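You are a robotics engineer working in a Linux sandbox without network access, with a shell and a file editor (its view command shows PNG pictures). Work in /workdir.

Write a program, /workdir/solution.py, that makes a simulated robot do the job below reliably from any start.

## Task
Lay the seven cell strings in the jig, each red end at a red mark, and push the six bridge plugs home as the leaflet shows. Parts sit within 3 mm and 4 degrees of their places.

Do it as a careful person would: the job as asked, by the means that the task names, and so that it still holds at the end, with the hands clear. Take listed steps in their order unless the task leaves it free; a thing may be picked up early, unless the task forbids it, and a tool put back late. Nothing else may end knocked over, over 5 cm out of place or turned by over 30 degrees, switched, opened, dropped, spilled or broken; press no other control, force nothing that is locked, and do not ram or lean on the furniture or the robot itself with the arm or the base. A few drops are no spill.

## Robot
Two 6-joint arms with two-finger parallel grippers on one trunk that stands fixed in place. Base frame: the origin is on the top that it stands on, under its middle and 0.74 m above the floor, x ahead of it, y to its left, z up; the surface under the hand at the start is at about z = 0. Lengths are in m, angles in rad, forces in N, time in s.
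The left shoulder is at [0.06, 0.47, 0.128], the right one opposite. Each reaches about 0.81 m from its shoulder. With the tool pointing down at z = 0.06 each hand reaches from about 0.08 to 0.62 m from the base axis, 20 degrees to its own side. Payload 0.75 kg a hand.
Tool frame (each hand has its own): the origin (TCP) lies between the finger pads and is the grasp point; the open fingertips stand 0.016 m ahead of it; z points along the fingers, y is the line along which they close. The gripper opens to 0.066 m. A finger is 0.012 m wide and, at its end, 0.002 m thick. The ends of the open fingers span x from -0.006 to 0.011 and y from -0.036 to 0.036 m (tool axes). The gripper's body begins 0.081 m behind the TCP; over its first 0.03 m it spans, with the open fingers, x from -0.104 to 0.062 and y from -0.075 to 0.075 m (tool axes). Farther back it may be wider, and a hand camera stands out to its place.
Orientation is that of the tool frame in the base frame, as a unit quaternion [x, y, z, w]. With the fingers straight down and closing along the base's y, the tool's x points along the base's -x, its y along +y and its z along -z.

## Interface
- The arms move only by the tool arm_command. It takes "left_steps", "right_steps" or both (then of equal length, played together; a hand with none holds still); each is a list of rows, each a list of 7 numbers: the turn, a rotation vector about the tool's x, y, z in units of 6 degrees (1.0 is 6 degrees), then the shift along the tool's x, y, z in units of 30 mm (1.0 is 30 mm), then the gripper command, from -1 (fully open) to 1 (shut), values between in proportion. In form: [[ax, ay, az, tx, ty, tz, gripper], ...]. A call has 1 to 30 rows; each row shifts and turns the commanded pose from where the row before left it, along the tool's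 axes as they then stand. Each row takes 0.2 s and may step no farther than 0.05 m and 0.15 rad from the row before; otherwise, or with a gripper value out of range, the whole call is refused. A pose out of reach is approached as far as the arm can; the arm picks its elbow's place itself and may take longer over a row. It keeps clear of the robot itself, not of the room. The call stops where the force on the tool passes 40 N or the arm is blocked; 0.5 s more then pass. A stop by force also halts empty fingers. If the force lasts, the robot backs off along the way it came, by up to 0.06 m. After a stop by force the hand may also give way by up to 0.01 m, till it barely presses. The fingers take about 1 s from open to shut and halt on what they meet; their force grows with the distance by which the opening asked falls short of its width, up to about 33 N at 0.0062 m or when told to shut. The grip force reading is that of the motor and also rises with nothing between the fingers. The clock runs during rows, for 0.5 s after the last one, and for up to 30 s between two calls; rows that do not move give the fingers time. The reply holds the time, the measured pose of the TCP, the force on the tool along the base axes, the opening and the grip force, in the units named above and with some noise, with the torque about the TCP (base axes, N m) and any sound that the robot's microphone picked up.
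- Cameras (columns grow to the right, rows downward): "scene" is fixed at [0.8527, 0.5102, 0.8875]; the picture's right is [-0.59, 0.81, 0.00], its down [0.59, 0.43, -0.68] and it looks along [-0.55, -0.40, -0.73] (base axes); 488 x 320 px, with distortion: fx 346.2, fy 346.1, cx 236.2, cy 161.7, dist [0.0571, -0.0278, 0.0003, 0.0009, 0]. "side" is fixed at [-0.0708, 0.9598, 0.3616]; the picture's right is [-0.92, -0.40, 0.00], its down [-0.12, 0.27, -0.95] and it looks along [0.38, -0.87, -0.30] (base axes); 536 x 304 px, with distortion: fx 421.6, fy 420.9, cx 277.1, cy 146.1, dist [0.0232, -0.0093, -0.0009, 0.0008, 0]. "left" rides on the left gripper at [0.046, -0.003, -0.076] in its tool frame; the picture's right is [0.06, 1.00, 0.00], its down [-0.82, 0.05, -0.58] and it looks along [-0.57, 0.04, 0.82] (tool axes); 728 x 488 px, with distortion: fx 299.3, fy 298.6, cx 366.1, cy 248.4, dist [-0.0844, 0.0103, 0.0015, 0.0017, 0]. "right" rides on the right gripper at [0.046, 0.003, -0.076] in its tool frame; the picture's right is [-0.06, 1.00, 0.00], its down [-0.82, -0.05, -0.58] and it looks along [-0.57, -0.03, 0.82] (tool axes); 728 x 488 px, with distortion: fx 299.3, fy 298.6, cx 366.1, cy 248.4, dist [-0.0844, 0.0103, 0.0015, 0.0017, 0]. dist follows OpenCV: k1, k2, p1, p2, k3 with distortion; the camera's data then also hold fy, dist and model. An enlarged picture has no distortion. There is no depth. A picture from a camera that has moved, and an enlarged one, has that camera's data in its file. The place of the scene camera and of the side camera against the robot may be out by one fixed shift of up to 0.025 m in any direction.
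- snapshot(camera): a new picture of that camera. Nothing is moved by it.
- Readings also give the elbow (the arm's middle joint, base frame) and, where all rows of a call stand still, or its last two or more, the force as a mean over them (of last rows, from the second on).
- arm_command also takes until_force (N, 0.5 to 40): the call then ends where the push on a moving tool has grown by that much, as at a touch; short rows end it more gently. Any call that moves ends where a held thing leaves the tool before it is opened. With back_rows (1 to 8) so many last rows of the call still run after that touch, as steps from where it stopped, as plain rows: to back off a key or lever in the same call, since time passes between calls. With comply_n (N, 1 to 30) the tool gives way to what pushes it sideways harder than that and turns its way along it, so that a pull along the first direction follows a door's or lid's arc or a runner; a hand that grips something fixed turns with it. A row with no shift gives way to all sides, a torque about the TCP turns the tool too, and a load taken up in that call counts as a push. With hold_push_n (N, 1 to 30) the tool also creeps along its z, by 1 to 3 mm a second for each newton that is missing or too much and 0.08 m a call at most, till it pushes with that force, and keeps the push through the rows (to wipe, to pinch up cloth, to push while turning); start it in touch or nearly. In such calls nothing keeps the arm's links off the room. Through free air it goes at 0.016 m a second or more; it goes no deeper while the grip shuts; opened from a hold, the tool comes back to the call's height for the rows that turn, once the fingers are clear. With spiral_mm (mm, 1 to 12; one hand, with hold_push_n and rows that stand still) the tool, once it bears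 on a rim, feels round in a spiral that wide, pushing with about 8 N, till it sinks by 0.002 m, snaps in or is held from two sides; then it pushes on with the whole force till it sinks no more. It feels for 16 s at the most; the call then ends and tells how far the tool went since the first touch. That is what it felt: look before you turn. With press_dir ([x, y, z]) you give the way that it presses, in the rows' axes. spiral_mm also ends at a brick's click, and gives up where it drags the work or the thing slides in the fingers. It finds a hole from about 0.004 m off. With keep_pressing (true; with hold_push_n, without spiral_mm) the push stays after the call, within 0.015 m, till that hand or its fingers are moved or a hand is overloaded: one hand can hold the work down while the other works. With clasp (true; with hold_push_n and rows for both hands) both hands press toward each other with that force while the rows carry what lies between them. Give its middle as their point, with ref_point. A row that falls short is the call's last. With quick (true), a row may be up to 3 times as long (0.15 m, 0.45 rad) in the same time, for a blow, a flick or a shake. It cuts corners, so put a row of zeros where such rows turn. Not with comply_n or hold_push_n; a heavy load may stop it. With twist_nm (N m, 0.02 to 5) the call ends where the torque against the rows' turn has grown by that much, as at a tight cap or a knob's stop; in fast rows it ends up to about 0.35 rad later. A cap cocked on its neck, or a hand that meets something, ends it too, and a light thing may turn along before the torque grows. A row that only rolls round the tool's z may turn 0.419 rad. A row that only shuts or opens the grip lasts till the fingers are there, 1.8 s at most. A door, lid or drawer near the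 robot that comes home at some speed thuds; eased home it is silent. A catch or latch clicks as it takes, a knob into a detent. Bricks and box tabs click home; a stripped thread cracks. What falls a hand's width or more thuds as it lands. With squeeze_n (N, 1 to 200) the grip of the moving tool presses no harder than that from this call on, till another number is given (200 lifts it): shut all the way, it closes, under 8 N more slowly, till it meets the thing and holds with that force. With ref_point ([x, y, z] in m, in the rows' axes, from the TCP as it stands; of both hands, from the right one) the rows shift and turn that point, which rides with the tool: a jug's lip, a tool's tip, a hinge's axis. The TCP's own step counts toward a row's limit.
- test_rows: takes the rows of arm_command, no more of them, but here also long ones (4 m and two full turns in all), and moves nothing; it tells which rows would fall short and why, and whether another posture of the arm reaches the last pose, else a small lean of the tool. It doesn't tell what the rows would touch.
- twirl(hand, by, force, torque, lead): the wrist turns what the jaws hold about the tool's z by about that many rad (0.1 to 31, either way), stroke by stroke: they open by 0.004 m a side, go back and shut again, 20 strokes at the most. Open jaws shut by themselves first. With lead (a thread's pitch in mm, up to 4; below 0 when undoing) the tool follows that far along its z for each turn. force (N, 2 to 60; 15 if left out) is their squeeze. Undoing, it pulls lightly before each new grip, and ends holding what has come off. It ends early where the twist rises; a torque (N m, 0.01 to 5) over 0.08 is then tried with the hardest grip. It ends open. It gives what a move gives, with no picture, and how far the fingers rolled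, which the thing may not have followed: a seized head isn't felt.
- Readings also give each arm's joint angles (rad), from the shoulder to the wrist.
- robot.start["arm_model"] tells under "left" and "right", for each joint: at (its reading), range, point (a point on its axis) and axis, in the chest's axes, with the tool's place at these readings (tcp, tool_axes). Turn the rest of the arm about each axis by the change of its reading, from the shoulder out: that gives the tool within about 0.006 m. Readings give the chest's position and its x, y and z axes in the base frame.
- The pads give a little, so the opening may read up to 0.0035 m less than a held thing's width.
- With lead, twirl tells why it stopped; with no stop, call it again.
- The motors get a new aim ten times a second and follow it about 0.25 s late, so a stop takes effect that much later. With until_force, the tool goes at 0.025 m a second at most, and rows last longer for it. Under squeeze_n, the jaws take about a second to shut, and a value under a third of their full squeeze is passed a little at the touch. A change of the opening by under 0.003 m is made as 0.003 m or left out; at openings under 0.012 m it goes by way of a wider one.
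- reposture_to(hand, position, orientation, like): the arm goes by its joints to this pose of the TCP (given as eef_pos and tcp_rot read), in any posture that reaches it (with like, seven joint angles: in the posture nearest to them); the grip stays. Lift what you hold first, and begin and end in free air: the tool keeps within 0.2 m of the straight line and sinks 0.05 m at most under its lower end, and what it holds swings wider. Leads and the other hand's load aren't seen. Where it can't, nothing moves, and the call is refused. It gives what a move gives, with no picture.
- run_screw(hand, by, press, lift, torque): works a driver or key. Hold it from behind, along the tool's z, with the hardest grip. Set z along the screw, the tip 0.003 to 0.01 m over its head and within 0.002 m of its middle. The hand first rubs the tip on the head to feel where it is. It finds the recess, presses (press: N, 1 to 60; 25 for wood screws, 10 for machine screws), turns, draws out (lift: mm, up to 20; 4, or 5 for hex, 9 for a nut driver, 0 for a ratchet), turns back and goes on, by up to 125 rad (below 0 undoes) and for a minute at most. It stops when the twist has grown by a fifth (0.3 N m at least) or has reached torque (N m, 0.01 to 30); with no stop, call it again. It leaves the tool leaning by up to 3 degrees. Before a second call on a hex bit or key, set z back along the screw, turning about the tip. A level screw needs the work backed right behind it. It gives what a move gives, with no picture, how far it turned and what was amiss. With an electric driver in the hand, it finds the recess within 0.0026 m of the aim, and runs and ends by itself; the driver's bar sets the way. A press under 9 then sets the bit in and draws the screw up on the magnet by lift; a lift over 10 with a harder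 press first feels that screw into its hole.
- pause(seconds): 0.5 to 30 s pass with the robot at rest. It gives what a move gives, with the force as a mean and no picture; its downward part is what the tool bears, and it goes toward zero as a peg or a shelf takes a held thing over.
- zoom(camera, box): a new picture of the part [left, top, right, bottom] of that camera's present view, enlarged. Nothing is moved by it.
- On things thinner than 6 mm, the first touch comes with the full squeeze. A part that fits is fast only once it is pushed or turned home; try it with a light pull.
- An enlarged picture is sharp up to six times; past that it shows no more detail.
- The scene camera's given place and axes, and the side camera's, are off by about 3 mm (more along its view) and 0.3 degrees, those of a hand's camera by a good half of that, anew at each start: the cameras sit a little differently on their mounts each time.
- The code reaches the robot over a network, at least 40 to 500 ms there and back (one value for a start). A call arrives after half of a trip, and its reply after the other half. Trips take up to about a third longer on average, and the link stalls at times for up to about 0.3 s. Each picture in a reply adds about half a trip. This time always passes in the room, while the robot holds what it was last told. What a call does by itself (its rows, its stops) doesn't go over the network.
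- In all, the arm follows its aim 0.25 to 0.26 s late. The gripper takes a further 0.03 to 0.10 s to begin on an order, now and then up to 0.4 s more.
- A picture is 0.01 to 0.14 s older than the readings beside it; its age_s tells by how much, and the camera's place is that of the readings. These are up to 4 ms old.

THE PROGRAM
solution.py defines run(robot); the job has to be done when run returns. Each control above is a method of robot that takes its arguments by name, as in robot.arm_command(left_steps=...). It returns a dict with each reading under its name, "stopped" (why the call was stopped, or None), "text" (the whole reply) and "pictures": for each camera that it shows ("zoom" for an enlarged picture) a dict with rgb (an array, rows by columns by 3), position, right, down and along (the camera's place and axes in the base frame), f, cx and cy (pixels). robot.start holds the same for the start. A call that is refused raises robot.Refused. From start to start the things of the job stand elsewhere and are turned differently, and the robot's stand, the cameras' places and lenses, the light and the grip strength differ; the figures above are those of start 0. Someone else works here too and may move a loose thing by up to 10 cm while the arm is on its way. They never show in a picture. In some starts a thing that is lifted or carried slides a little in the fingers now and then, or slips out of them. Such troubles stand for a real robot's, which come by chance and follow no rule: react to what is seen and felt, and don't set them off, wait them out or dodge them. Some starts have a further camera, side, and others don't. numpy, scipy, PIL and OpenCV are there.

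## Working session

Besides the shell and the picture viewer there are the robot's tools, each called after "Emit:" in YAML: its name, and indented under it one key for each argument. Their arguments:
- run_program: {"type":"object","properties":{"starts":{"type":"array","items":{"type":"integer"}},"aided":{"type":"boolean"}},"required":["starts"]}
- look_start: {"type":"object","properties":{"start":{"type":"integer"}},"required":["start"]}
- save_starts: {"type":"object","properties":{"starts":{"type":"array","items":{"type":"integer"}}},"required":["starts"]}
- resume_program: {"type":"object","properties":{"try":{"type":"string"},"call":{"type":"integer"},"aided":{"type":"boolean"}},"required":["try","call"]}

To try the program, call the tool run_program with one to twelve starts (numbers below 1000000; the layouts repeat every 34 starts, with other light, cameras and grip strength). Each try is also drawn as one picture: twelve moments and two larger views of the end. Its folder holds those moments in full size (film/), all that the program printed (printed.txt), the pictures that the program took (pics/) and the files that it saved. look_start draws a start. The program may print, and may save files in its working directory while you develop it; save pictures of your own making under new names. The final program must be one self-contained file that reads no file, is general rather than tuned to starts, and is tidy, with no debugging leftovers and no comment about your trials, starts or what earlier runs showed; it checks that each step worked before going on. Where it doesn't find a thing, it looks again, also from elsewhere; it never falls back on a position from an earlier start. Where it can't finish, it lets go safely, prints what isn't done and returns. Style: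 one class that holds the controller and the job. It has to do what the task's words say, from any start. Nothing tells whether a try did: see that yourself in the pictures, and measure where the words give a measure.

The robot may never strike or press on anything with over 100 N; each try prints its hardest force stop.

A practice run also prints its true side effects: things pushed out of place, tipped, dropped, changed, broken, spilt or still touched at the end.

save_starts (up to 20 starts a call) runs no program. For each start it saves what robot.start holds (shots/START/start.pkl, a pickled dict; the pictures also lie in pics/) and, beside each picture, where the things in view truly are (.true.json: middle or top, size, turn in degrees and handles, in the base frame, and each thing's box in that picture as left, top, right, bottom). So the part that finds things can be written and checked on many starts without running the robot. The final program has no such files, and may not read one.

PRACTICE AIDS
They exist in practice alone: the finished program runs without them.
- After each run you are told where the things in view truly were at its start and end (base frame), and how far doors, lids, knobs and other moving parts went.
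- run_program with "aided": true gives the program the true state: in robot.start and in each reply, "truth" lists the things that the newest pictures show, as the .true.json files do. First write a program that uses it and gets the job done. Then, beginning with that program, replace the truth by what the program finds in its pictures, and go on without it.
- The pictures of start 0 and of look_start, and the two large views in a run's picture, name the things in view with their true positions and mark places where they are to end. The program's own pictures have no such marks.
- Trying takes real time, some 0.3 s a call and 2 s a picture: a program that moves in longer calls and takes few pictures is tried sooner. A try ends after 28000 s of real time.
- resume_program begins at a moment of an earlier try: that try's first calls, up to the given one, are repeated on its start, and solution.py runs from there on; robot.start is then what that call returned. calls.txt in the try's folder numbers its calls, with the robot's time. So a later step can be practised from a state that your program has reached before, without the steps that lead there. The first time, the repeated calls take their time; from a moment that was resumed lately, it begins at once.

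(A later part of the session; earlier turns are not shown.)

```bash
cd /workdir && ls && wc -l src/*.py dev/*.py && ls runs/019_start1 | head -50 && wc runs/019_start1/trace.txt
```

```text
ba.pkl
base.py
build.sh
dev
ed.py
jigfit.pkl
job.py
kin.py
m1.py
m2.py
m3.py
m4.py
m5.py
m6.py
mont.py
pics
runs
shots
solution.py
src
start0
t_cmp.py
t_plan.py
t_play.py
t_play2.py
t_plug.py
t_str.py
t_tau.py
t_wall.py
truth.py
v
  497 src/a_geom.py
  315 src/b_ctrl.py
  209 src/c_find.py
  210 src/d_plan.py
  202 src/e_work.py
   93 src/f_job.py
    4 src/z_run.py
   28 dev/common.py
   21 dev/e1.py
   29 dev/e2.py
   23 dev/e3.py
   19 dev/e4.py
   25 dev/e5.py
   32 dev/e6.py
   42 dev/e7.py
   13 dev/e9.py
   14 dev/s1.py
   57 dev/trace.py
 1833 total
bad10_measure.jpg
bad11_measure.jpg
bad12_measure.jpg
bad13_measure.jpg
bad14_low.jpg
bad15_measure.jpg
bad16_measure.jpg
bad17_low.jpg
bad18_low.jpg
bad19_low.jpg
bad1_measure.jpg
bad20_measure.jpg
bad21_measure.jpg
bad22_measure.jpg
bad23_measure.jpg
bad24_measure.jpg
bad25_measure.jpg
bad26_measure.jpg
bad27_measure.jpg
bad28_measure.jpg
bad29_measure.jpg
bad2_measure.jpg
bad30_measure.jpg
bad31_measure.jpg
bad32_measure.jpg
bad33_low.jpg
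bad34_measure.jpg
bad3_measure.jpg
bad4_measure.jpg
bad5_measure.jpg
bad6_measure.jpg
bad7_measure.jpg
bad8_measure.jpg
bad9_low.jpg
calls.txt
film
film.png
pics
printed.txt
solution.py
start.pkl
state.pkl
trace.txt
  866  8783 47257 runs/019_start1/trace.txt
```

```bash
cd /workdir && cat src/a_geom.py
```

```text
"""Lays seven cell strings in the jig and pushes the six bridge plugs home.

Everything is found with the hand cameras, by fitting edge models of the parts to the pictures. Views of the jig
also calibrate the arms. Grasps and paths are chosen against a box model of what has been seen.
"""
from itertools import product
from types import SimpleNamespace

import cv2
import numpy as np
from scipy import ndimage
from scipy.optimize import least_squares
from scipy.spatial import ConvexHull
from scipy.spatial.transform import Rotation

MM = 0.001
DEG = np.pi / 180
X, Y, Z = np.eye(3)
NIL = np.zeros(3)
SIGNS = (1, -1)
inv = np.linalg.inv
norm = np.linalg.norm

# The arm: links, the six joints among the seven readings, and the joint ranges that plans may use.
UPPER_ARM = np.array([0.0595, 0, 0.3])
FOREARM = 0.3
HAND = 0.2
JOINTS = [0, 1, 3, 4, 5, 6]
JOINT_LOW = np.array([-2.6, -1.5, 0.5, -2.4, 0.35, -2.95])
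JOINT_HIGH = np.array([2.6, 1.15, 2.95, 2.4, 2.1, 2.95])
OPEN = 0.066
TIP = np.array([0.0035, 0, 0.016])

# The jig. Its frame lies in the middle of the rails' top, x along the lanes.
RAIL_HEIGHT = 0.023
RAIL_X = 0.104
LANE_PITCH = 0.045
LANE_DEPTH = 0.005
PIN_Y = 0.0095
CUBE_X = 0.075

# The parts: how many there are, how wide they are where the fingers take them, and the plug's depths.
COUNT = {'string': 7, 'plug': 6}
WIDTH = {'string': 0.018, 'plug': 0.03}
PIN_LENGTH = 0.015
LOOSE = 0.0035
HOLDER_HEIGHT = 0.022
HOVER = 0.035


# ---------------------------------------------------------------- geometry

def unit(v):
    return v / np.maximum(norm(v, axis=-1, keepdims=True), 1e-12)


def pose(shift=NIL, turn=NIL):
    """Pose matrices from shifts and rotation vectors."""
    shift, turn = np.broadcast_arrays(np.asarray(shift, float), np.asarray(turn, float))
    out = np.zeros(shift.shape[:-1] + (4, 4))
    out[..., :3, :3] = Rotation.from_rotvec(turn.reshape(-1, 3).copy()).as_matrix().reshape(shift.shape + (3,))
    out[..., :3, 3] = shift
    out[..., 3, 3] = 1
    return out


def spin(axis, angle):
    return pose(NIL, np.multiply.outer(angle, axis))


def twist(frame):
    """Shift and rotation vector of poses, as six numbers each."""
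    turn = Rotation.from_matrix(frame[..., :3, :3].reshape(-1, 3, 3)).as_rotvec()
    return np.concatenate([frame[..., :3, 3], turn.reshape(frame.shape[:-2] + (3,))], -1)


def untwist(six):
    return pose(six[..., :3], six[..., 3:])


def apply(frame, points):
    return np.asarray(points) @ np.swapaxes(frame[..., :3, :3], -1, -2) + (
        frame[:3, 3] if frame.ndim == 2 else frame[..., None, :3, 3])


def spread(frame, sigma):
    """Covariance of a pose that is uncertain by sigma (shifts, turns) along the axes of the given frame."""
    carry = np.kron(np.eye(2), frame[:3, :3])
    carry[:3, 3:] = np.cross(frame[:3, 3], frame[:3, :3].T).T
    return carry @ np.diag(np.square(sigma)) @ carry.T


def raised(frame, height):
    return pose(height * Z) @ frame


def heading(frame):
    return np.arctan2(frame[1, 0], frame[0, 0])


def downward(position, yaw=0.0, lean=0.0):
    """Tool pose with the fingers down and the camera looking along yaw; lean swings the fingers that way."""
    return pose(position, yaw * Z) @ spin(Y, np.pi - lean)


def links(shoulder, q):
    """Elbow positions and tool poses for joint angles q."""
    upper = spin(Z, q[..., 0]) @ spin(Y, q[..., 1])
    fore = upper @ spin(Y, q[..., 2])
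    tool = fore @ spin(Z, q[..., 3]) @ spin(Y, q[..., 4]) @ spin(Z, q[..., 5])
    elbow = shoulder + upper[..., :3, :3] @ UPPER_ARM
    tool[..., :3, 3] = elbow + FOREARM * fore[..., :3, 2] + HAND * tool[..., :3, 2]
    return elbow, tool


def joints_for(shoulder, tool, least_bend=0.2):
    """Joint angles for tool poses. A wrist that is out of reach is drawn in level."""
    wrist = tool[..., :3, 3] - HAND * tool[..., :3, 2] - shoulder
    upper, offset = norm(UPPER_ARM), np.arctan2(UPPER_ARM[0], UPPER_ARM[2])
    longest = upper ** 2 + FOREARM ** 2 + 2 * upper * FOREARM * np.cos(least_bend - offset)
    height = wrist[..., 2]
    radius = np.minimum(np.hypot(wrist[..., 0], wrist[..., 1]), np.sqrt(np.maximum(longest - height ** 2, 0)))
    bend = np.arccos(np.clip((radius ** 2 + height ** 2 - upper ** 2 - FOREARM ** 2) / (2 * upper * FOREARM), -1, 1))
    waist = np.arctan2(wrist[..., 1], wrist[..., 0])
    lift = np.arctan2(radius, height) - np.arctan2(FOREARM * np.sin(bend), upper + FOREARM * np.cos(bend)) - offset
    m = spin(Y, -(lift + bend + offset)) @ spin(Z, -waist) @ tool
    return np.stack([waist, lift, bend + offset, np.arctan2(m[..., 1, 2], m[..., 0, 2]),
                     np.arccos(m[..., 2, 2].clip(-1, 1)), np.arctan2(m[..., 2, 1], -m[..., 2, 0])], -1)


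def grid(xs, ys, zs, radius=0.0):
    """Balls (x, y, z, radius) on a grid that is given in millimetres."""
    return np.array([[x, y, z, radius] for x, y, z in product(xs, ys, zs)]) * MM


def finger_points(width, margin=0.0):
    """Outline of each of the two wedge-shaped fingers in the tool frame."""
    depth = np.array([0, 3, 7, 12, 18, 26, 36, 50, 66, 90]) * MM
    back, front = -0.0013 - 0.33 * depth - margin, 0.0083 + 0.3 * depth + margin
    inner = np.full_like(depth, width / 2 - margin)
    outer = width / 2 + 0.0022 + np.minimum(0.41 * depth, 0.012 + 0.14 * depth) + margin
    z = TIP[2] - depth + margin
    one = np.concatenate([np.c_[x, y, z] for x in (back, (back + front) / 2, front) for y in (inner, outer)])
    return [one * [1, side, 1] for side in SIGNS]


def box_faces(half):
    return np.c_[np.r_[np.eye(3), -np.eye(3)], -np.r_[half, half]]


# ---------------------------------------------------------------- edge models
# A row is one sample of an edge: point, tangent, outward direction, normals of the faces before and behind it,
# weights of the picture's channels (red, green, blue, yellowness) that rise outward, and the rounding radius.

ANY = np.zeros(4)
DARK = np.array([0, 0.5, 0.5, 0])
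BLUE = np.array([1, 0, 0, 0])
GOLD = np.array([0, 0, 1, 0])
YELLOW = np.array([0, 0, 0, -1])


def line(a, b, count, out, colour, front=NIL, back=NIL, radius=0.0, inset=0.15):
    a, b = np.array(a, float), np.array(b, float)
    steps = np.linspace(inset, 1 - inset, count) if count > 1 else [0.5] * count
    return [np.r_[a + k * (b - a), unit(b - a), out, front, back, colour, radius] for k in steps]


def patch(centre, a, b, colour, counts):
    """Border of an upward rectangle with half sides a and b."""
    return [row for u, v, count in ((a, b, counts[0]), (b, a, counts[1])) for s in SIGNS
            for row in line(centre + s * u - v, centre + s * u + v, count, unit(s * u), colour, Z, -Z, inset=0.2)]


def ring(centre, radius, colour, count=10):
    rays = spin(Z, np.arange(count) * 2 * np.pi / count)[:, :3, 0]
    return [np.r_[centre + radius * u, np.cross(Z, u), u, Z, -Z, colour, 0] for u in rays]


def outline(centre, half, radius, colour, counts, bottom=True):
    """Silhouette of a box with rounded edges; counts are the samples on an edge along each axis."""
    rows, axes, core = [], np.eye(3), np.array(half) - radius
    for i, s, t in product(range(3), SIGNS, SIGNS):
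        n1, n2 = s * axes[i - 1], t * axes[i - 2]
        middle = centre + (n1 + n2) * core
        if bottom or (n1 + n2)[2] >= 0:
            for front, back in ((n1, n2), (n2, n1)):
                rows += line(middle - axes[i] * core, middle + axes[i] * core, counts[i], n1 + n2, colour, front,
                             back, radius, 0.12)
    return rows


def lane_y(lane):
    return (lane - 3) * LANE_PITCH


def red_side(lane):
    return 1 if lane % 2 else -1


def socket_centres():
    """Middles of the socket pairs, those of the far rail first."""
    return [np.array([side * RAIL_X, lane_y(2 * k + 1 + side / 2), 0]) for side in SIGNS for k in range(3)]


def jig_edges():
    rows = []
    for side, lane in product(SIGNS, range(7)):
        rows += patch(np.array([side * RAIL_X, lane_y(lane), 0]), 0.009 * X, 0.006 * Y, DARK, (3, 4))
    for centre, side in product(socket_centres(), SIGNS):
        rows += ring(centre + side * PIN_Y * Y, 0.0045, GOLD)
    return np.array(rows)


def string_edges():
    """Frame: middle of the board's underside, x toward the red end."""
    rows = outline(0.0015 * Z, (0.085, 0.02, 0.0015), 0.001, -BLUE, (10, 7, 0))
    for cell in range(4):
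        rows += patch(np.array([(cell - 1.5) * 0.0327, 0, 0.003]), 0.0155 * X, 0.0184 * Y, BLUE, (5, 4))
    for end in SIGNS:
        top = np.array([end * CUBE_X, 0, 0.021])
        rows += outline(top - 0.009 * Z, (0.0081, 0.009, 0.009), 0.002, ANY, (3, 3, 3), bottom=False)
        for (u, v), s in product([(Y, X), (X, Y)][:2 if end > 0 else 1], SIGNS):
            u, v = s * 0.0051 * u, 0.00127 * v
            rows += line(top + u - v, top + u + v, 1, unit(u), -DARK, Z, -Z)
            for t in SIGNS:
                rows += line(top + 0.4 * u + t * v, top + u + t * v, 2, unit(t * v), -DARK, Z, -Z, inset=0.25)
    return np.array(rows)


def plug_edges():
    """Frame: middle of the body's underside, y from pin to pin, the pins along -z."""
    rows = outline(0.012 * Z, (0.00585, 0.015, 0.0121), 0.0022, YELLOW, (4, 11, 9))
    rows += patch(0.0242 * Z, 0.00125 * X, 0.00965 * Y, BLUE, (6, 1))
    for side in SIGNS:
        root, end, tip = (np.array([0, side * PIN_Y, -depth]) for depth in (0.001, 0.0125, 0.0141))
        rows += line(root, end, 5, NIL, ANY, radius=0.00195) + line(end, root, 5, NIL, ANY, radius=0.00195)
        for u in (X, Y):
            rows += line(tip - u * MM, tip + u * MM, 1, -Z, ANY, radius=0.0007)
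    return np.array(rows)


def finger_edges(width):
    rows = []
    for side in SIGNS:
        m = np.array([1, side, 1])
        front, back = np.array([0.0083, width / 2, TIP[2]]), np.array([-0.0013, width / 2, TIP[2]])
        outer = front + 0.0022 * Y
        rows += line(front * m, back * m, 5, [0, -side, 0.3], DARK, inset=0.2)
        rows += line(back * m, (back + [-0.011, 0.003, -0.03]) * m, 10, [-0.3, -side, 0], DARK, inset=0.1)
        rows += line(outer * m, (outer + [0.0062, 0.0124, -0.03]) * m, 10, [1, 0, 0.3], DARK, inset=0.1)
    return np.array(rows)


def leaflet_edges():
    """Frame: middle of the sheet's foot, z up the sheet."""
    corners = np.array([[0, -0.21, 0], [0, 0.21, 0], [0, 0.21, 0.297], [0, -0.21, 0.297]])
    return np.array([row for a, b, out in zip(corners, np.roll(corners, -1, 0), (-Z, Y, Z, -Y))
                     for row in line(a, b, 24, out, -BLUE, inset=0.03)])


EDGES = {'jig': jig_edges(), 'string': string_edges(), 'plug': plug_edges(), 'leaflet': leaflet_edges(),
         'holder': np.array(outline(0.012 * Z, (0.09, 0.04, 0.01), 0.0005, -BLUE, (20, 10, 3)))}

# The boxes that each kind of thing is made of: centre and half size, in millimetres.
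BOXES = {kind: np.array(boxes) * MM for kind, boxes in {
    'jig': [[0, 0, -14, 118, 166, 10], [0, 0, -21.5, 137, 166, 1.5],
            [102, 0, -11.5, 16, 166, 11.5], [-102, 0, -11.5, 16, 166, 11.5]],
    'string': [[0, 0, 1.5, 85, 20, 1.5], [75, 0, 12, 8, 9, 9], [-75, 0, 12, 8, 9, 9]],
    'plug': [[0, 0, 12, 6, 15, 12], [0, 9.5, -7.5, 2, 2, 7.5], [0, -9.5, -7.5, 2, 2, 7.5]],
    'holder': [[0, 0, 11, 90, 40, 11]],
    'leaflet': [[30, 0, 148, 30, 210, 149], [90, 0, 128, 30, 210, 98], [148, 0, 105, 28, 210, 45]],
}.items()}
LEAFLET_LEAN = 0.467

# The ways in which a plug can rest (lying, upright, on its side, on its top), with the height of its body's middle.
PLUG_RESTS = [(spin(Y, np.pi / 2), 0.006), (pose(), 0.034), (spin(X, np.pi / 2), 0.015), (spin(X, np.pi), 0.012)]
TWINS = {'string': pose()[None], 'plug': spin(Z, np.array([0, np.pi]))}
MARKS = np.array([[red_side(lane) * RAIL_X, lane_y(lane), 0] for lane in range(7)])

# The cells of the map of the table.
CELL = 0.005
CELLS = np.stack(np.meshgrid(np.arange(0, 0.9, CELL), np.arange(-0.8, 0.8, CELL), [0.0], indexing='ij'), -1)[:, :, 0]


def corners(kind, frame, margin=0.0):
    signs = np.array(list(product(SIGNS, repeat=3)))
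    return np.concatenate([apply(frame, box[:3] + (box[3:] + margin) * signs) for box in BOXES[kind]])


def string_grasps():
    """Tool poses in the string's frame, each with a cost: at either cube, best with the camera along the string."""
    return [(downward([end * CUBE_X, 0, 0.007], np.pi * ((end > 0) != outward), lean * DEG) @ pose(-TIP),
             abs(lean) / 60 + 0.8 * outward)
            for end, outward, lean in product(SIGNS, (False, True), (0, 12, -12, 25, -25))]


def plug_grasps():
    """Tool poses in the plug's frame, each with a cost: across its width, best where the camera sees the pins."""
    out = []
    for lean in (0, 20, 35, 45, 50, 55, 70, 90, 110, 125, 140, -20, -35, -42, -60, -90, -115):
        beyond = np.sign(lean) * min(0.0047 - 0.0048 * abs(np.cos(lean * DEG)), 0.003 * abs(np.sin(lean * DEG)))
        for height in (0.011, 0.015) if 0 < lean < 60 else (0.012,):
            out.append((downward([beyond, 0, height], 0, lean * DEG) @ pose(-TIP),
                        min(abs(lean - 30), 40) / 100 + 0.5 * (-60 < lean <= 0) + 0.2 * (height > 0.012)))
    return out


GRASPS = {'string': string_grasps(), 'plug': plug_grasps()}

# Balls on the gripper's body (bar, camera, housing, wrist) and on the things that it carries.
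HAND_BALLS = np.concatenate([
    grid((-22, 0, 22), range(-66, 67, 22), (-92, -110), 15),
    grid((36, 54), (-13, 13), (-80, -98), 12),
    grid(range(-94, -30, 20), (-13, 13), (-103, -122), 14),
    grid((0,), (0,), (-135, -165, -200), 45)])
CARRIED_BALLS = {
    'string': np.r_[grid(range(-84, 85, 12), (-19, 0, 19), (1,), 1), grid((-75, 75), (0,), (12,), 11)],
    'plug': np.r_[grid((-4, 4), (-13, 0, 13), (2, 12, 22), 2), grid((0,), (-9.5, 9.5), (-7, -13), 2)]}


def box_distance(points, frame, half):
    beyond = abs((points - frame[:3, 3]) @ frame[:3, :3]) - half
    return norm(np.maximum(beyond, 0), axis=-1) + np.minimum(beyond.max(-1), 0)


def ball_clearance(centres, radii, boxes, most=0.03):
    """For each set of balls, the least gap to the boxes (frame, half size), as far as it is under most."""
    middle = centres.mean(1)
    extent = (norm(centres - middle[:, None], axis=2) + radii).max(1)
    gap = np.full(len(centres), most)
    for frame, half in boxes:
        near = np.flatnonzero(box_distance(middle, frame, half) - extent < gap)
        if len(near):
            gap[near] = np.minimum(gap[near], (box_distance(centres[near], frame, half) - radii).min(1))
    return gap


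# ---------------------------------------------------------------- pictures

def camera_pose(picture):
    u, _, v = np.linalg.svd(np.stack([picture['right'], picture['down'], picture['along']], 1))
    out = pose(picture['position'])
    out[:3, :3] = u @ v
    return out


def project(view, points):
    """Pixels of points that are given in the camera's frame."""
    depth = np.maximum(points[..., 2], 1e-4)
    x, y = (points[..., 0] / depth).clip(-2, 2), (points[..., 1] / depth).clip(-2, 2)
    k1, k2, p1, p2, k3 = view.dist
    r = x * x + y * y
    gain = 1 + r * (k1 + r * (k2 + r * k3))
    return np.stack([x * gain + 2 * p1 * x * y + p2 * (r + 2 * x * x),
                     y * gain + p1 * (r + 2 * y * y) + 2 * p2 * x * y], -1) * view.focal + view.centre


def cast(view, pixels, height):
    """Where the rays through pixels meet a level plane."""
    flat = ((np.asarray(pixels, float) - view.centre) / view.focal).reshape(-1, 1, 2)
    flat = cv2.undistortPointsIter(flat, np.eye(3), view.dist, None, None, (3, 30, 1e-9)).reshape(-1, 2)
    rays = np.c_[flat, np.ones(len(flat))] @ view.pose[:3, :3].T
    return view.pose[:3, 3] + rays * (height - view.pose[2, 3]) / np.minimum(rays[:, 2:], -1e-3)


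def in_frame(view, points, border=5):
    pixels, size = project(view, points), np.array(view.image.shape[1::-1])
    return ((points[..., 2] > 0.02) & (norm(points[..., :2], axis=-1) < 1.7 * points[..., 2])
            & (pixels > border).all(-1) & (pixels < size - border).all(-1))


def hidden(points, solids):
    """Which points lie behind convex solids (frame, faces), all in the camera's frame."""
    out = np.zeros(len(points), bool)
    ends = points - 0.0015 * unit(points)
    for frame, faces in solids:
        normals = faces[:, :3] @ frame[:3, :3].T
        slope = ends @ normals.T + 1e-15
        hit = (normals @ frame[:3, 3] - faces[:, 3]) / slope
        out |= np.where(slope < 0, hit, 0).max(1).clip(0) < np.where(slope > 0, hit, 1).min(1).clip(None, 1)
    return out


def sample(image, pixels):
    flat = pixels.reshape(len(pixels), -1, 2).astype(np.float32)
    return cv2.remap(image, flat, None, cv2.INTER_LINEAR).reshape(pixels.shape[:-1] + (-1,))


def contour(frame, edges):
    """Points of the edges as a camera at the origin sees them, and their outward normals."""
    points = apply(frame, edges[:, :3])
    out = unit(np.cross(edges[:, 3:6] @ frame[:3, :3].T, points))
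    out *= np.where((out * (edges[:, 6:9] @ frame[:3, :3].T)).sum(1) < -1e-9, -1, 1)[:, None]
    return points + out * edges[:, 19:], out


def visible(view, frame, edges, solids):
    eye = inv(frame)[:3, 3] - edges[:, :3]
    edges = edges[((edges[:, 9:12] * eye).sum(1) >= 0) & ((edges[:, 12:15] * eye).sum(1) <= 0)
                  & (abs((edges[:, 3:6] * unit(eye)).sum(1)) < 0.93)]
    edges = edges[in_frame(view, contour(frame, edges)[0])]
    return edges[~hidden(contour(frame, edges)[0], solids)]


def edge_pixels(view, frame, edges):
    points, out = contour(frame, edges)
    pixels = project(view, points)
    along = unit(project(view, points + 1e-4 * edges[:, 3:6] @ frame[:3, :3].T) - pixels)
    across = np.c_[along[:, 1], -along[:, 0]]
    across *= np.sign((across * (project(view, points + 1e-4 * out) - pixels)).sum(1))[:, None]
    return points, pixels, across


def edge_strength(gradient, colour):
    """The rise of the weighted channels; with no weights, any change, of hue more than of brightness."""
    change = 1.3 * gradient[..., :3] - 0.9 * gradient[..., :3].mean(-1, keepdims=True)
    return np.where(colour.any(-1), (gradient * colour).sum(-1), norm(change, axis=-1))


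def find_edges(view, pixels, across, colour, reach):
    """Distance to the strongest matching edge across each sample, and whether there is one."""
    steps = np.arange(-reach - 2, reach + 2.1, 0.5)
    beside = np.array([-1.5, 0, 1.5])[:, None] * np.c_[-across[:, 1], across[:, 0]][:, None, None]
    profile = sample(view.image, (pixels[:, None] + steps[:, None] * across[:, None])[:, :, None] + beside).mean(2)
    strength = edge_strength(2 * ndimage.gaussian_filter1d(profile, 2.0, axis=1, order=1), colour[:, None])
    best = strength[:, 4:-4].argmax(1) + 4
    a, b, c = (strength[np.arange(len(best)), best + k] for k in (-1, 0, 1))
    offset = steps[best] + 0.25 * np.clip((a - c) / np.minimum(a - 2 * b + c, -1e-6), -2, 2)
    return offset, (b > 2.5) & (b >= a) & (b >= c)


def best_shift(view, frame, edges, reach):
    """The shift of the whole model in the picture, up to reach pixels, that meets most edges, and its score."""
    step = max(2, int(np.ceil(reach / 12)))
    if step not in view.smoothed:
        view.smoothed[step] = cv2.GaussianBlur(view.image, (0, 0), 0.7 * step)
    smooth = view.smoothed[step]
    _, pixels, across = edge_pixels(view, frame, edges)
    shifts = step * np.mgrid[-12:13, -12:13].reshape(2, -1).T
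    shifts = shifts[norm(shifts, axis=1) <= reach]
    at, half = pixels[:, None] + shifts, 0.5 * step * across[:, None]
    strength = edge_strength(sample(smooth, at + half) - sample(smooth, at - half), edges[:, None, 15:19])
    score = np.tanh(strength / 12).sum(0) / (len(edges) + 10)
    return shifts[score.argmax()], score.max()


def fit_edges(view, frame, edges, solids, covariance, search=0.0):
    """Refines a model's pose in the camera's frame; search is how far off (m) it may be across the picture.

    Gives the pose, the share and the number of the visible samples that match, and what the picture alone
    tells about the pose as an information matrix.
    """
    result = SimpleNamespace(frame=frame, share=0.0, count=0, seen=0, information=np.zeros((6, 6)))
    prior, precision, scale = frame, inv(covariance), (view.focal[0] / 300) ** 0.7
    for k, reach in enumerate(scale * np.array([5, 4, 3, 2, 1.5, 1.5])):
        if k in (0, 1, 4):
            seen = visible(view, frame, edges, solids)
            if len(seen) < 12:
                return result
        points, pixels, across = edge_pixels(view, frame, seen)
        shift = np.zeros(2)
        if search and k == 0:
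            shift = best_shift(view, frame, seen, search * view.focal[0] / points[:, 2].mean())[0]
        offset, found = find_edges(view, pixels + shift, across, seen[:, 15:19], reach)
        offset += across @ shift
        slope = ((project(view, points[:, None] + 1e-5 * frame[:3, :3].T) - pixels[:, None]) * across[:, None]).sum(2)
        jacobian = np.c_[slope, np.cross(seen[:, :3], slope)] / 1e-5
        strayed, miss = twist(inv(prior) @ frame), offset - across @ shift
        for _ in range(4):
            weight = found / (1 + (3 * miss / reach) ** 2) / (0.7 * scale) ** 2
            information = jacobian.T @ (jacobian * weight[:, None])
            step = np.linalg.solve(information + precision, jacobian.T @ (weight * offset) - precision @ strayed)
            miss = offset - jacobian @ step
        frame = frame @ untwist(step)
    good = found & (abs(miss) < 0.8 * scale)
    return SimpleNamespace(frame=frame, share=good.mean(), count=good.sum(), seen=len(seen), information=information)


def colours(pixels):
    """Which pixels are red, yellow, teal (the table) and white, and how blue each is."""
    r, g, b, yellowness = np.moveaxis(pixels, -1, 0)
    total = r + g + b + 30
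    return SimpleNamespace(
        red=((r - np.maximum(g, b)) / total > 0.1) & (g < 1.35 * b + 8), yellow=yellowness > 55,
        teal=((g - r) / total > 0.055) & ((b - g) / total < 0.04), blue=(b - g) / total,
        white=(abs(g - r) / total < 0.04) & (abs(b - g) / total < 0.06) & (total > 280))


def patch_middles(mask):
    """The innermost pixels of the patches of a mask and their distances from the border, the widest first."""
    depth = ndimage.gaussian_filter(ndimage.distance_transform_edt(
        ndimage.binary_fill_holes(ndimage.binary_closing(mask))), 1.5)
    rows, columns = np.nonzero((depth == ndimage.maximum_filter(depth, 9)) & (depth > 1.2))
    order = np.argsort(-depth[rows, columns])
    return np.c_[columns, rows][order].astype(float), depth[rows, columns][order]
```

```bash
cd /workdir && cat src/b_ctrl.py
```

```text
class StringJob:
    """Controller of the two arms, and the job."""

    def __init__(self, robot):
        self.robot = robot
        self.reply = robot.start
        self.left, self.right = self.arms = [self.new_arm(name) for name in ('left', 'right')]
        self.things = []
        self.jig = None
        self.sightings = []
        self.failures = []
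        self.set_goals()
        self.teal, self.white = np.zeros((2,) + CELLS.shape[:2], bool)
        self.wall = self.right.shoulder[1] - 0.1
        self.read(robot.start)
        for arm in self.arms:
            arm.aim = arm.q.copy()

    # ------------------------------------------------------------ moving

    def new_arm(self, name):
        """An arm's state. Joint angles are signed so that both arms have the same kinematics.

        q is what the motors read and aim what they were told; offset turns q into the true angles, and bias is
        the sag that has been learnt at the present place.
        """
        start = self.robot.start
        side = 1 if name == 'left' else -1
        tool = pose(start[name + '_eef_pos'], Rotation.from_quat(start[name + '_tcp_rot']).as_rotvec())
        mount = inv(tool) @ camera_pose(start['pictures'][name])
        return SimpleNamespace(
            name=name, side=side, shoulder=np.array([0.06, side * 0.47, 0.128]),
            sign=np.array([-side, 1, 1, -side, 1, -side]), offset=np.zeros(6), read_mount=mount, mount=mount,
            bias=np.zeros(6), opening=OPEN, held=None, grip=None, lens=self.new_view(start['pictures'][name]))

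    def other(self, arm):
        return self.left if arm is self.right else self.right

    def read(self, reply):
        self.reply = reply
        for arm in self.arms:
            arm.q = np.array(reply[arm.name + '_joint angles'])[JOINTS] * arm.sign
            arm.width = reply[arm.name + '_grip_width']
            arm.force = np.array(reply[arm.name + '_force'])
            if arm.held and arm.width < 0.004:
                arm.held.pose, arm.held.lost = self.where(arm.held), True
                arm.held = None

    @staticmethod
    def tool(arm):
        """The true pose of the tool."""
        return links(arm.shoulder, arm.q + arm.offset)[1]

    def play_rows(self, arm, steps, **options):
        """Sends steps (shift and turn in the tool's axes) with the arm's present opening."""
        rows = np.c_[steps[:, 3:] / (6 * DEG), steps[:, :3] / 0.03, np.full(len(steps), 1 - 2 * arm.opening / OPEN)]
        self.read(self.robot.arm_command(**{arm.name + '_steps': rows.tolist()}, **options))
        return self.reply

    def send(self, arm, aims):
        """Plays joint aims, with rows put in where they lie far apart. Tells whether the arm came to their end."""
        aims = np.vstack([arm.aim, aims])
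        parts = np.ceil(self.lengths(arm, aims) / 0.039).astype(int)
        aims = np.vstack([np.linspace(a, b, count + 1)[1:] for a, b, count in zip(aims, aims[1:], parts)])
        for first in range(0, len(aims), 30):
            frames = links(arm.shoulder, np.vstack([arm.aim, aims[first:first + 30]]))[1]
            stopped = self.play_rows(arm, twist(inv(frames[:-1]) @ frames[1:]))['stopped']
            arm.aim = aims[first:first + 30][-1].copy()
            sag, friction = self.play(arm, arm.q)
            if stopped or (abs(arm.aim - arm.q - sag) - friction).max() > 0.04:
                self.resync(arm)
                return False
        return True

    def bear(self, arm, force, still_rows, shift=NIL, **options):
        """Pushes straight down with a force, then keeps it up along a level shift. Gives the robot's account."""
        axes = links(arm.shoulder, arm.aim)[1][:3, :3]
        count = int(np.ceil(norm(shift) / 0.005))
        steps = np.array([np.zeros(6)] * still_rows + [np.r_[shift @ axes / max(count, 1), NIL]] * count)
        text = self.play_rows(arm, steps, hold_push_n=force, press_dir=(-Z @ axes).tolist(), **options)['text']
        self.resync(arm)
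        return text

    @staticmethod
    def lengths(arm, path):
        """The length of each step of a joint path in metres, with turns counted in."""
        frames = links(arm.shoulder, path)[1]
        steps = twist(inv(frames[:-1]) @ frames[1:])
        return np.max([norm(steps[:, :3], axis=1), 0.28 * norm(steps[:, 3:], axis=1),
                       0.2 * abs(np.diff(path, axis=0)).max(1)], 0) + 1e-9

    def timed(self, arm, path, pace):
        """Spaces a joint path into rows of about pace metres that start and end gently."""
        length = np.r_[0, np.cumsum(self.lengths(arm, path))]
        count = int(length[-1] / pace) + 3
        speed = np.minimum(np.minimum(np.arange(count), np.arange(count)[::-1]) + 0.5, 2)
        at = np.cumsum(speed) / speed.sum() * length[-1]
        return np.stack([np.interp(at, length, path[:, j]) for j in range(6)], 1)

    def resync(self, arm):
        """Gives the arm an absolute aim where it stands; rows only ever shift the aim."""
        aim = arm.q + self.play(arm, arm.q)[0]
        frame = links(arm.shoulder, aim)[1]
        try:
            self.read(self.robot.reposture_to(
                hand=arm.name, position=frame[:3, 3].tolist(), like=np.insert(aim * arm.sign, 2, 0).tolist(),
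                orientation=Rotation.from_matrix(frame[:3, :3]).as_quat().tolist()))
            arm.aim = aim
        except self.robot.Refused:
            arm.aim = arm.q.copy()

    @staticmethod
    def play(arm, q):
        """By how much the aim has to lead each joint against its sag, and by how much more against its friction."""
        radius = norm(UPPER_ARM) * np.sin(q[..., 1:2] + 0.2) + FOREARM * np.sin(q[..., 1:2] + q[..., 2:3])
        shoulder = np.eye(6)[1] * radius
        return (arm.bias + np.array([0, 0, -10, 0, 1, 0]) * 0.001 - 0.039 * shoulder,
                np.array([5.3, 1, 7, 2.5, 2.5, 5.5]) * 0.001 + 0.027 * shoulder)

    def travel(self, arm, legs, pace=0.03):
        """Runs along legs of true joint angles."""
        arm.bias *= 0.5
        path = np.vstack([self.timed(arm, leg - arm.offset, pace) for leg in legs])
        sag, friction = self.play(arm, path)
        return self.send(arm, path + sag + friction * np.tanh(np.diff(path, axis=0, prepend=arm.q[None]) / 0.003))

    def straight(self, arm, start, goal, count=12):
        """True joint angles along the straight line between two tool poses."""
        frames = start @ untwist(np.outer(np.linspace(0, 1, count), twist(inv(start) @ goal)))
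        return np.unwrap(joints_for(arm.shoulder, frames), axis=0)

    def glide(self, arm, goal, pace=0.008, least=0.002):
        """A slow, straight move in which each joint's aim leads by that joint's play.

        Joints that would turn by less than least are left alone. What the others fall short by is learnt.
        """
        path = self.timed(arm, self.straight(arm, self.tool(arm), goal) - arm.offset, pace)
        way = path[-1] - arm.q
        moving = abs(way) > least
        sag, friction = self.play(arm, path[-1])
        aims = np.where(moving, path + sag + np.sign(way) * friction, arm.aim)
        if not self.send(arm, np.vstack([aims, aims[-1]])):
            return False
        arm.short = moving * (path[-1] - arm.q)
        return True

    def shift(self, arm, way, pace=0.008):
        return self.glide(arm, pose(way) @ self.tool(arm), pace)

    def settle(self, arm, goal, tolerance=0.0008, tries=5, points=TIP):
        """Brings the tool to a pose in free air, if it can till the given points of it are within the tolerance."""
        def miss():
            way = apply(goal, points) - apply(self.tool(arm), points)
            return norm(way.reshape(-1, 3) * [1, 1, 0.5], axis=1).max()

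        for _ in range(tries):
            if miss() < tolerance:
                break
            if not self.glide(arm, goal, least=np.array([1, 1.2, 1.5, 3, 3, 3]) * 0.001):
                return False
            arm.bias = (arm.bias + 0.55 * arm.short).clip(-0.02, 0.02)
        if miss() > 0.004:
            arm.bias *= 0
            self.resync(arm)
        return miss() < 0.004

    def set_opening(self, arm, opening):
        arm.opening = opening
        return self.send(arm, np.tile(arm.aim, (3, 1)))

    # ------------------------------------------------------------ seeing

    @staticmethod
    def new_view(picture):
        rgb = picture['rgb'].astype(np.float32)
        r, g, b = cv2.split(rgb)
        yellowness = 300 * (np.minimum(r, 1.2 * g) - b) / (r + g + b + 30)
        return SimpleNamespace(image=np.dstack([rgb, yellowness]), dist=np.array(picture.get('dist', np.zeros(5))),
                               focal=np.array([picture['f'], picture.get('fy', picture['f'])]),
                               centre=np.array([picture['cx'], picture['cy']]), smoothed={})

    def look(self, arm, around=None):
        """A picture from the hand's camera; enlarged to take in the points around, if they are given."""
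        if around is None:
            picture = self.robot.snapshot(camera=arm.name)['pictures'][arm.name]
        else:
            size = np.array(arm.lens.image.shape[1::-1])
            pixels = project(arm.lens, apply(inv(self.tool(arm) @ arm.mount), around))
            half = size / 2 * np.clip((np.ptp(pixels, axis=0) / size).max(), 1 / 6, 0.95)
            middle = np.clip((pixels.min(0) + pixels.max(0)) / 2, half, size - half)
            box = np.r_[middle - half, middle + half].astype(int).tolist()
            picture = self.robot.zoom(camera=arm.name, box=box)['pictures']['zoom']
        view = self.new_view(picture)
        view.arm = arm
        view.q = joints_for(arm.shoulder, camera_pose(picture) @ inv(arm.read_mount))
        view.pose = links(arm.shoulder, view.q + arm.offset)[1] @ arm.mount
        view.fingers = [(inv(arm.mount), ConvexHull(p).equations) for p in finger_points(arm.width, 0.001)]
        return view

    def solids(self, view, subject=None):
        """What can hide an edge of the subject in a view, apart from itself, in the camera's frame."""
        found = list(view.fingers)
        for thing in self.things:
            if thing is not subject and not thing.lost:
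                frame = inv(view.pose) @ self.where(thing)
                found += [(frame @ pose(box[:3]), box_faces(box[3:] + 0.0005)) for box in BOXES[thing.kind]]
        return found

    def own_solids(self, thing, frame, upright):
        """The thing's own solids; what an upright plug stands in hides its pins."""
        boxes = list(BOXES[thing.kind] - np.repeat([0, 0.0008], 3))
        if thing.kind == 'plug' and upright and not any(arm.held is thing for arm in self.arms):
            boxes.append(np.array([0, 0, -0.0102, 0.02, 0.03, 0.01]))
        return [(frame @ pose(box[:3]), box_faces(box[3:])) for box in boxes]

    def where(self, thing):
        for arm in self.arms:
            if arm.held is thing:
                return self.tool(arm) @ arm.grip
        return thing.pose

    def fit(self, view, thing, guess, sigma, search=0.0, doubt=1.0):
        """Fits a thing from a guess that is uncertain by sigma along the base's axes; doubt scales the camera's."""
        frame = inv(view.pose) @ guess
        upright = inv(guess) @ pose(guess[:3, 3])
        covariance = spread(upright, sigma) + spread(inv(frame), doubt * np.repeat([0.002, 0.005], 3))
        solids = self.solids(view, thing) + self.own_solids(thing, frame, guess[2, 2] > 0.9)
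        result = fit_edges(view, frame, EDGES[thing.kind], solids, covariance, search)
        result.pose = view.pose @ result.frame
        return result

    # ------------------------------------------------------------ calibrating

    def find_fingertips(self, arm):
        """Corrects the camera's place on the hand by where it sees the open fingers."""
        view = self.look(arm)
        covariance = np.diag(np.repeat([0.003, 0.0005], 3) ** 2)
        result = fit_edges(view, inv(arm.mount), finger_edges(arm.width), [], covariance, 0.006)
        if result.share > 0.6:
            arm.mount = inv(result.frame)
        return result.share > 0.6

    def find_jig(self, view):
        """Looks for the pattern of the red marks among the red patches of a view."""
        pixels = patch_middles(colours(view.image).red)[0][:30]
        if len(pixels) < 4:
            return None
        spots = cast(view, pixels, RAIL_HEIGHT)
        jig, best = SimpleNamespace(kind='jig'), None
        for a, b, lane in product(spots, spots, range(5)):
            way = b - a
            if abs(way[1] - 2 * LANE_PITCH) > 0.02 or abs(way[0]) > 0.04:
                continue
            guess = pose(a, np.arctan2(-way[0], way[1]) * Z) @ pose(-MARKS[lane])
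            gaps = norm(apply(guess, MARKS)[:, None] - spots, axis=2)
            near = gaps.min(1) < 0.04
            if near.sum() < 4:
                continue
            frame, matched = inv(view.pose) @ guess, pixels[gaps.argmin(1)[near]]
            nudge = least_squares(lambda x: np.r_[
                (project(view, apply(untwist(x) @ frame, MARKS[near])) - matched).ravel(), x[:3] / 0.02, x[3:] / 0.06],
                np.zeros(6), loss='soft_l1', x_scale=0.01).x
            result = self.fit(view, jig, view.pose @ untwist(nudge) @ frame, np.repeat([0.01, 0.05], 3))
            if result.share > 0.5 and result.count > (best.count if best else 90):
                best = result
        return best

    def calibrate(self, view, result):
        """Adds a sighting of the jig, and solves all sightings for the joints' offsets and the jig's place."""
        def jig_pose(x):
            return pose([x[12], x[13], RAIL_HEIGHT + x[15]], x[14] * Z)

        def misses(x):
            out = [x[:12] / 0.04, x[15:] / 0.002]
            for arm, offset in zip(self.arms, x[:12].reshape(2, 6)):
                own = [s for s in self.sightings if s.arm is arm]
                if own:
                    cameras = links(arm.shoulder, np.array([s.q for s in own]) + offset)[1] @ arm.mount
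                    seen = cameras @ np.array([s.frame for s in own])
                    out += [s.weight @ miss for s, miss in zip(own, twist(inv(jig_pose(x)) @ seen))]
            return np.concatenate(out)

        covariance = inv(result.information + 100 * np.eye(6)) + spread(inv(result.frame), np.repeat([0.0006, 0.0015], 3))
        self.sightings.append(SimpleNamespace(arm=view.arm, q=view.q, frame=result.frame,
                                              weight=np.linalg.cholesky(inv(covariance)).T))
        start = np.r_[self.left.offset, self.right.offset, self.jig.pose[:2, 3], heading(self.jig.pose), 0]
        x = least_squares(misses, start, loss='soft_l1', f_scale=2, x_scale=0.01, max_nfev=15).x
        self.left.offset, self.right.offset = x[:6], x[6:12]
        self.jig.pose = jig_pose(x)

    def learn_arm(self, arm):
        """Views the jig from several sides to calibrate an arm. Gives the views, or None if that failed."""
        self.park(self.other(arm))
        for x, y, z in ((0.19, 0.05, 0.2), (0.25, 0.1, 0.25), (0.16, 0.12, 0.17), (0.28, 0.0, 0.2)):
            self.go(arm, downward([x, arm.side * y, z]))
            self.find_fingertips(arm)
            views = [self.look(arm)]
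            result = self.find_jig(views[0])
            if result:
                break
        else:
            return None
        self.jig = self.jig or self.add('jig', result.pose)
        self.calibrate(views[0], result)
        for x, y, z, yaw, lean in ((-0.13, 0.12, 0.09, 0, 0), (-0.1, 0.2, 0.13, -45, 25), (0, 0.24, 0.12, -90, 0),
                                   (0.02, 0.08, 0.15, -160, 0), (-0.12, 0.04, 0.12, 20, -15)):
            self.go(arm, downward(apply(self.jig.pose, [x, arm.side * y, z]), arm.side * yaw * DEG, lean * DEG))
            views.append(self.look(arm))
            result = self.fit(views[-1], self.jig, self.jig.pose, np.full(6, 1e-4), 0.015, 4)
            if result.share > 0.5:
                self.calibrate(views[-1], result)
        for view in views:
            view.pose = links(arm.shoulder, view.q + arm.offset)[1] @ arm.mount
        return views if sum(s.arm is arm for s in self.sightings) > 2 else None
```

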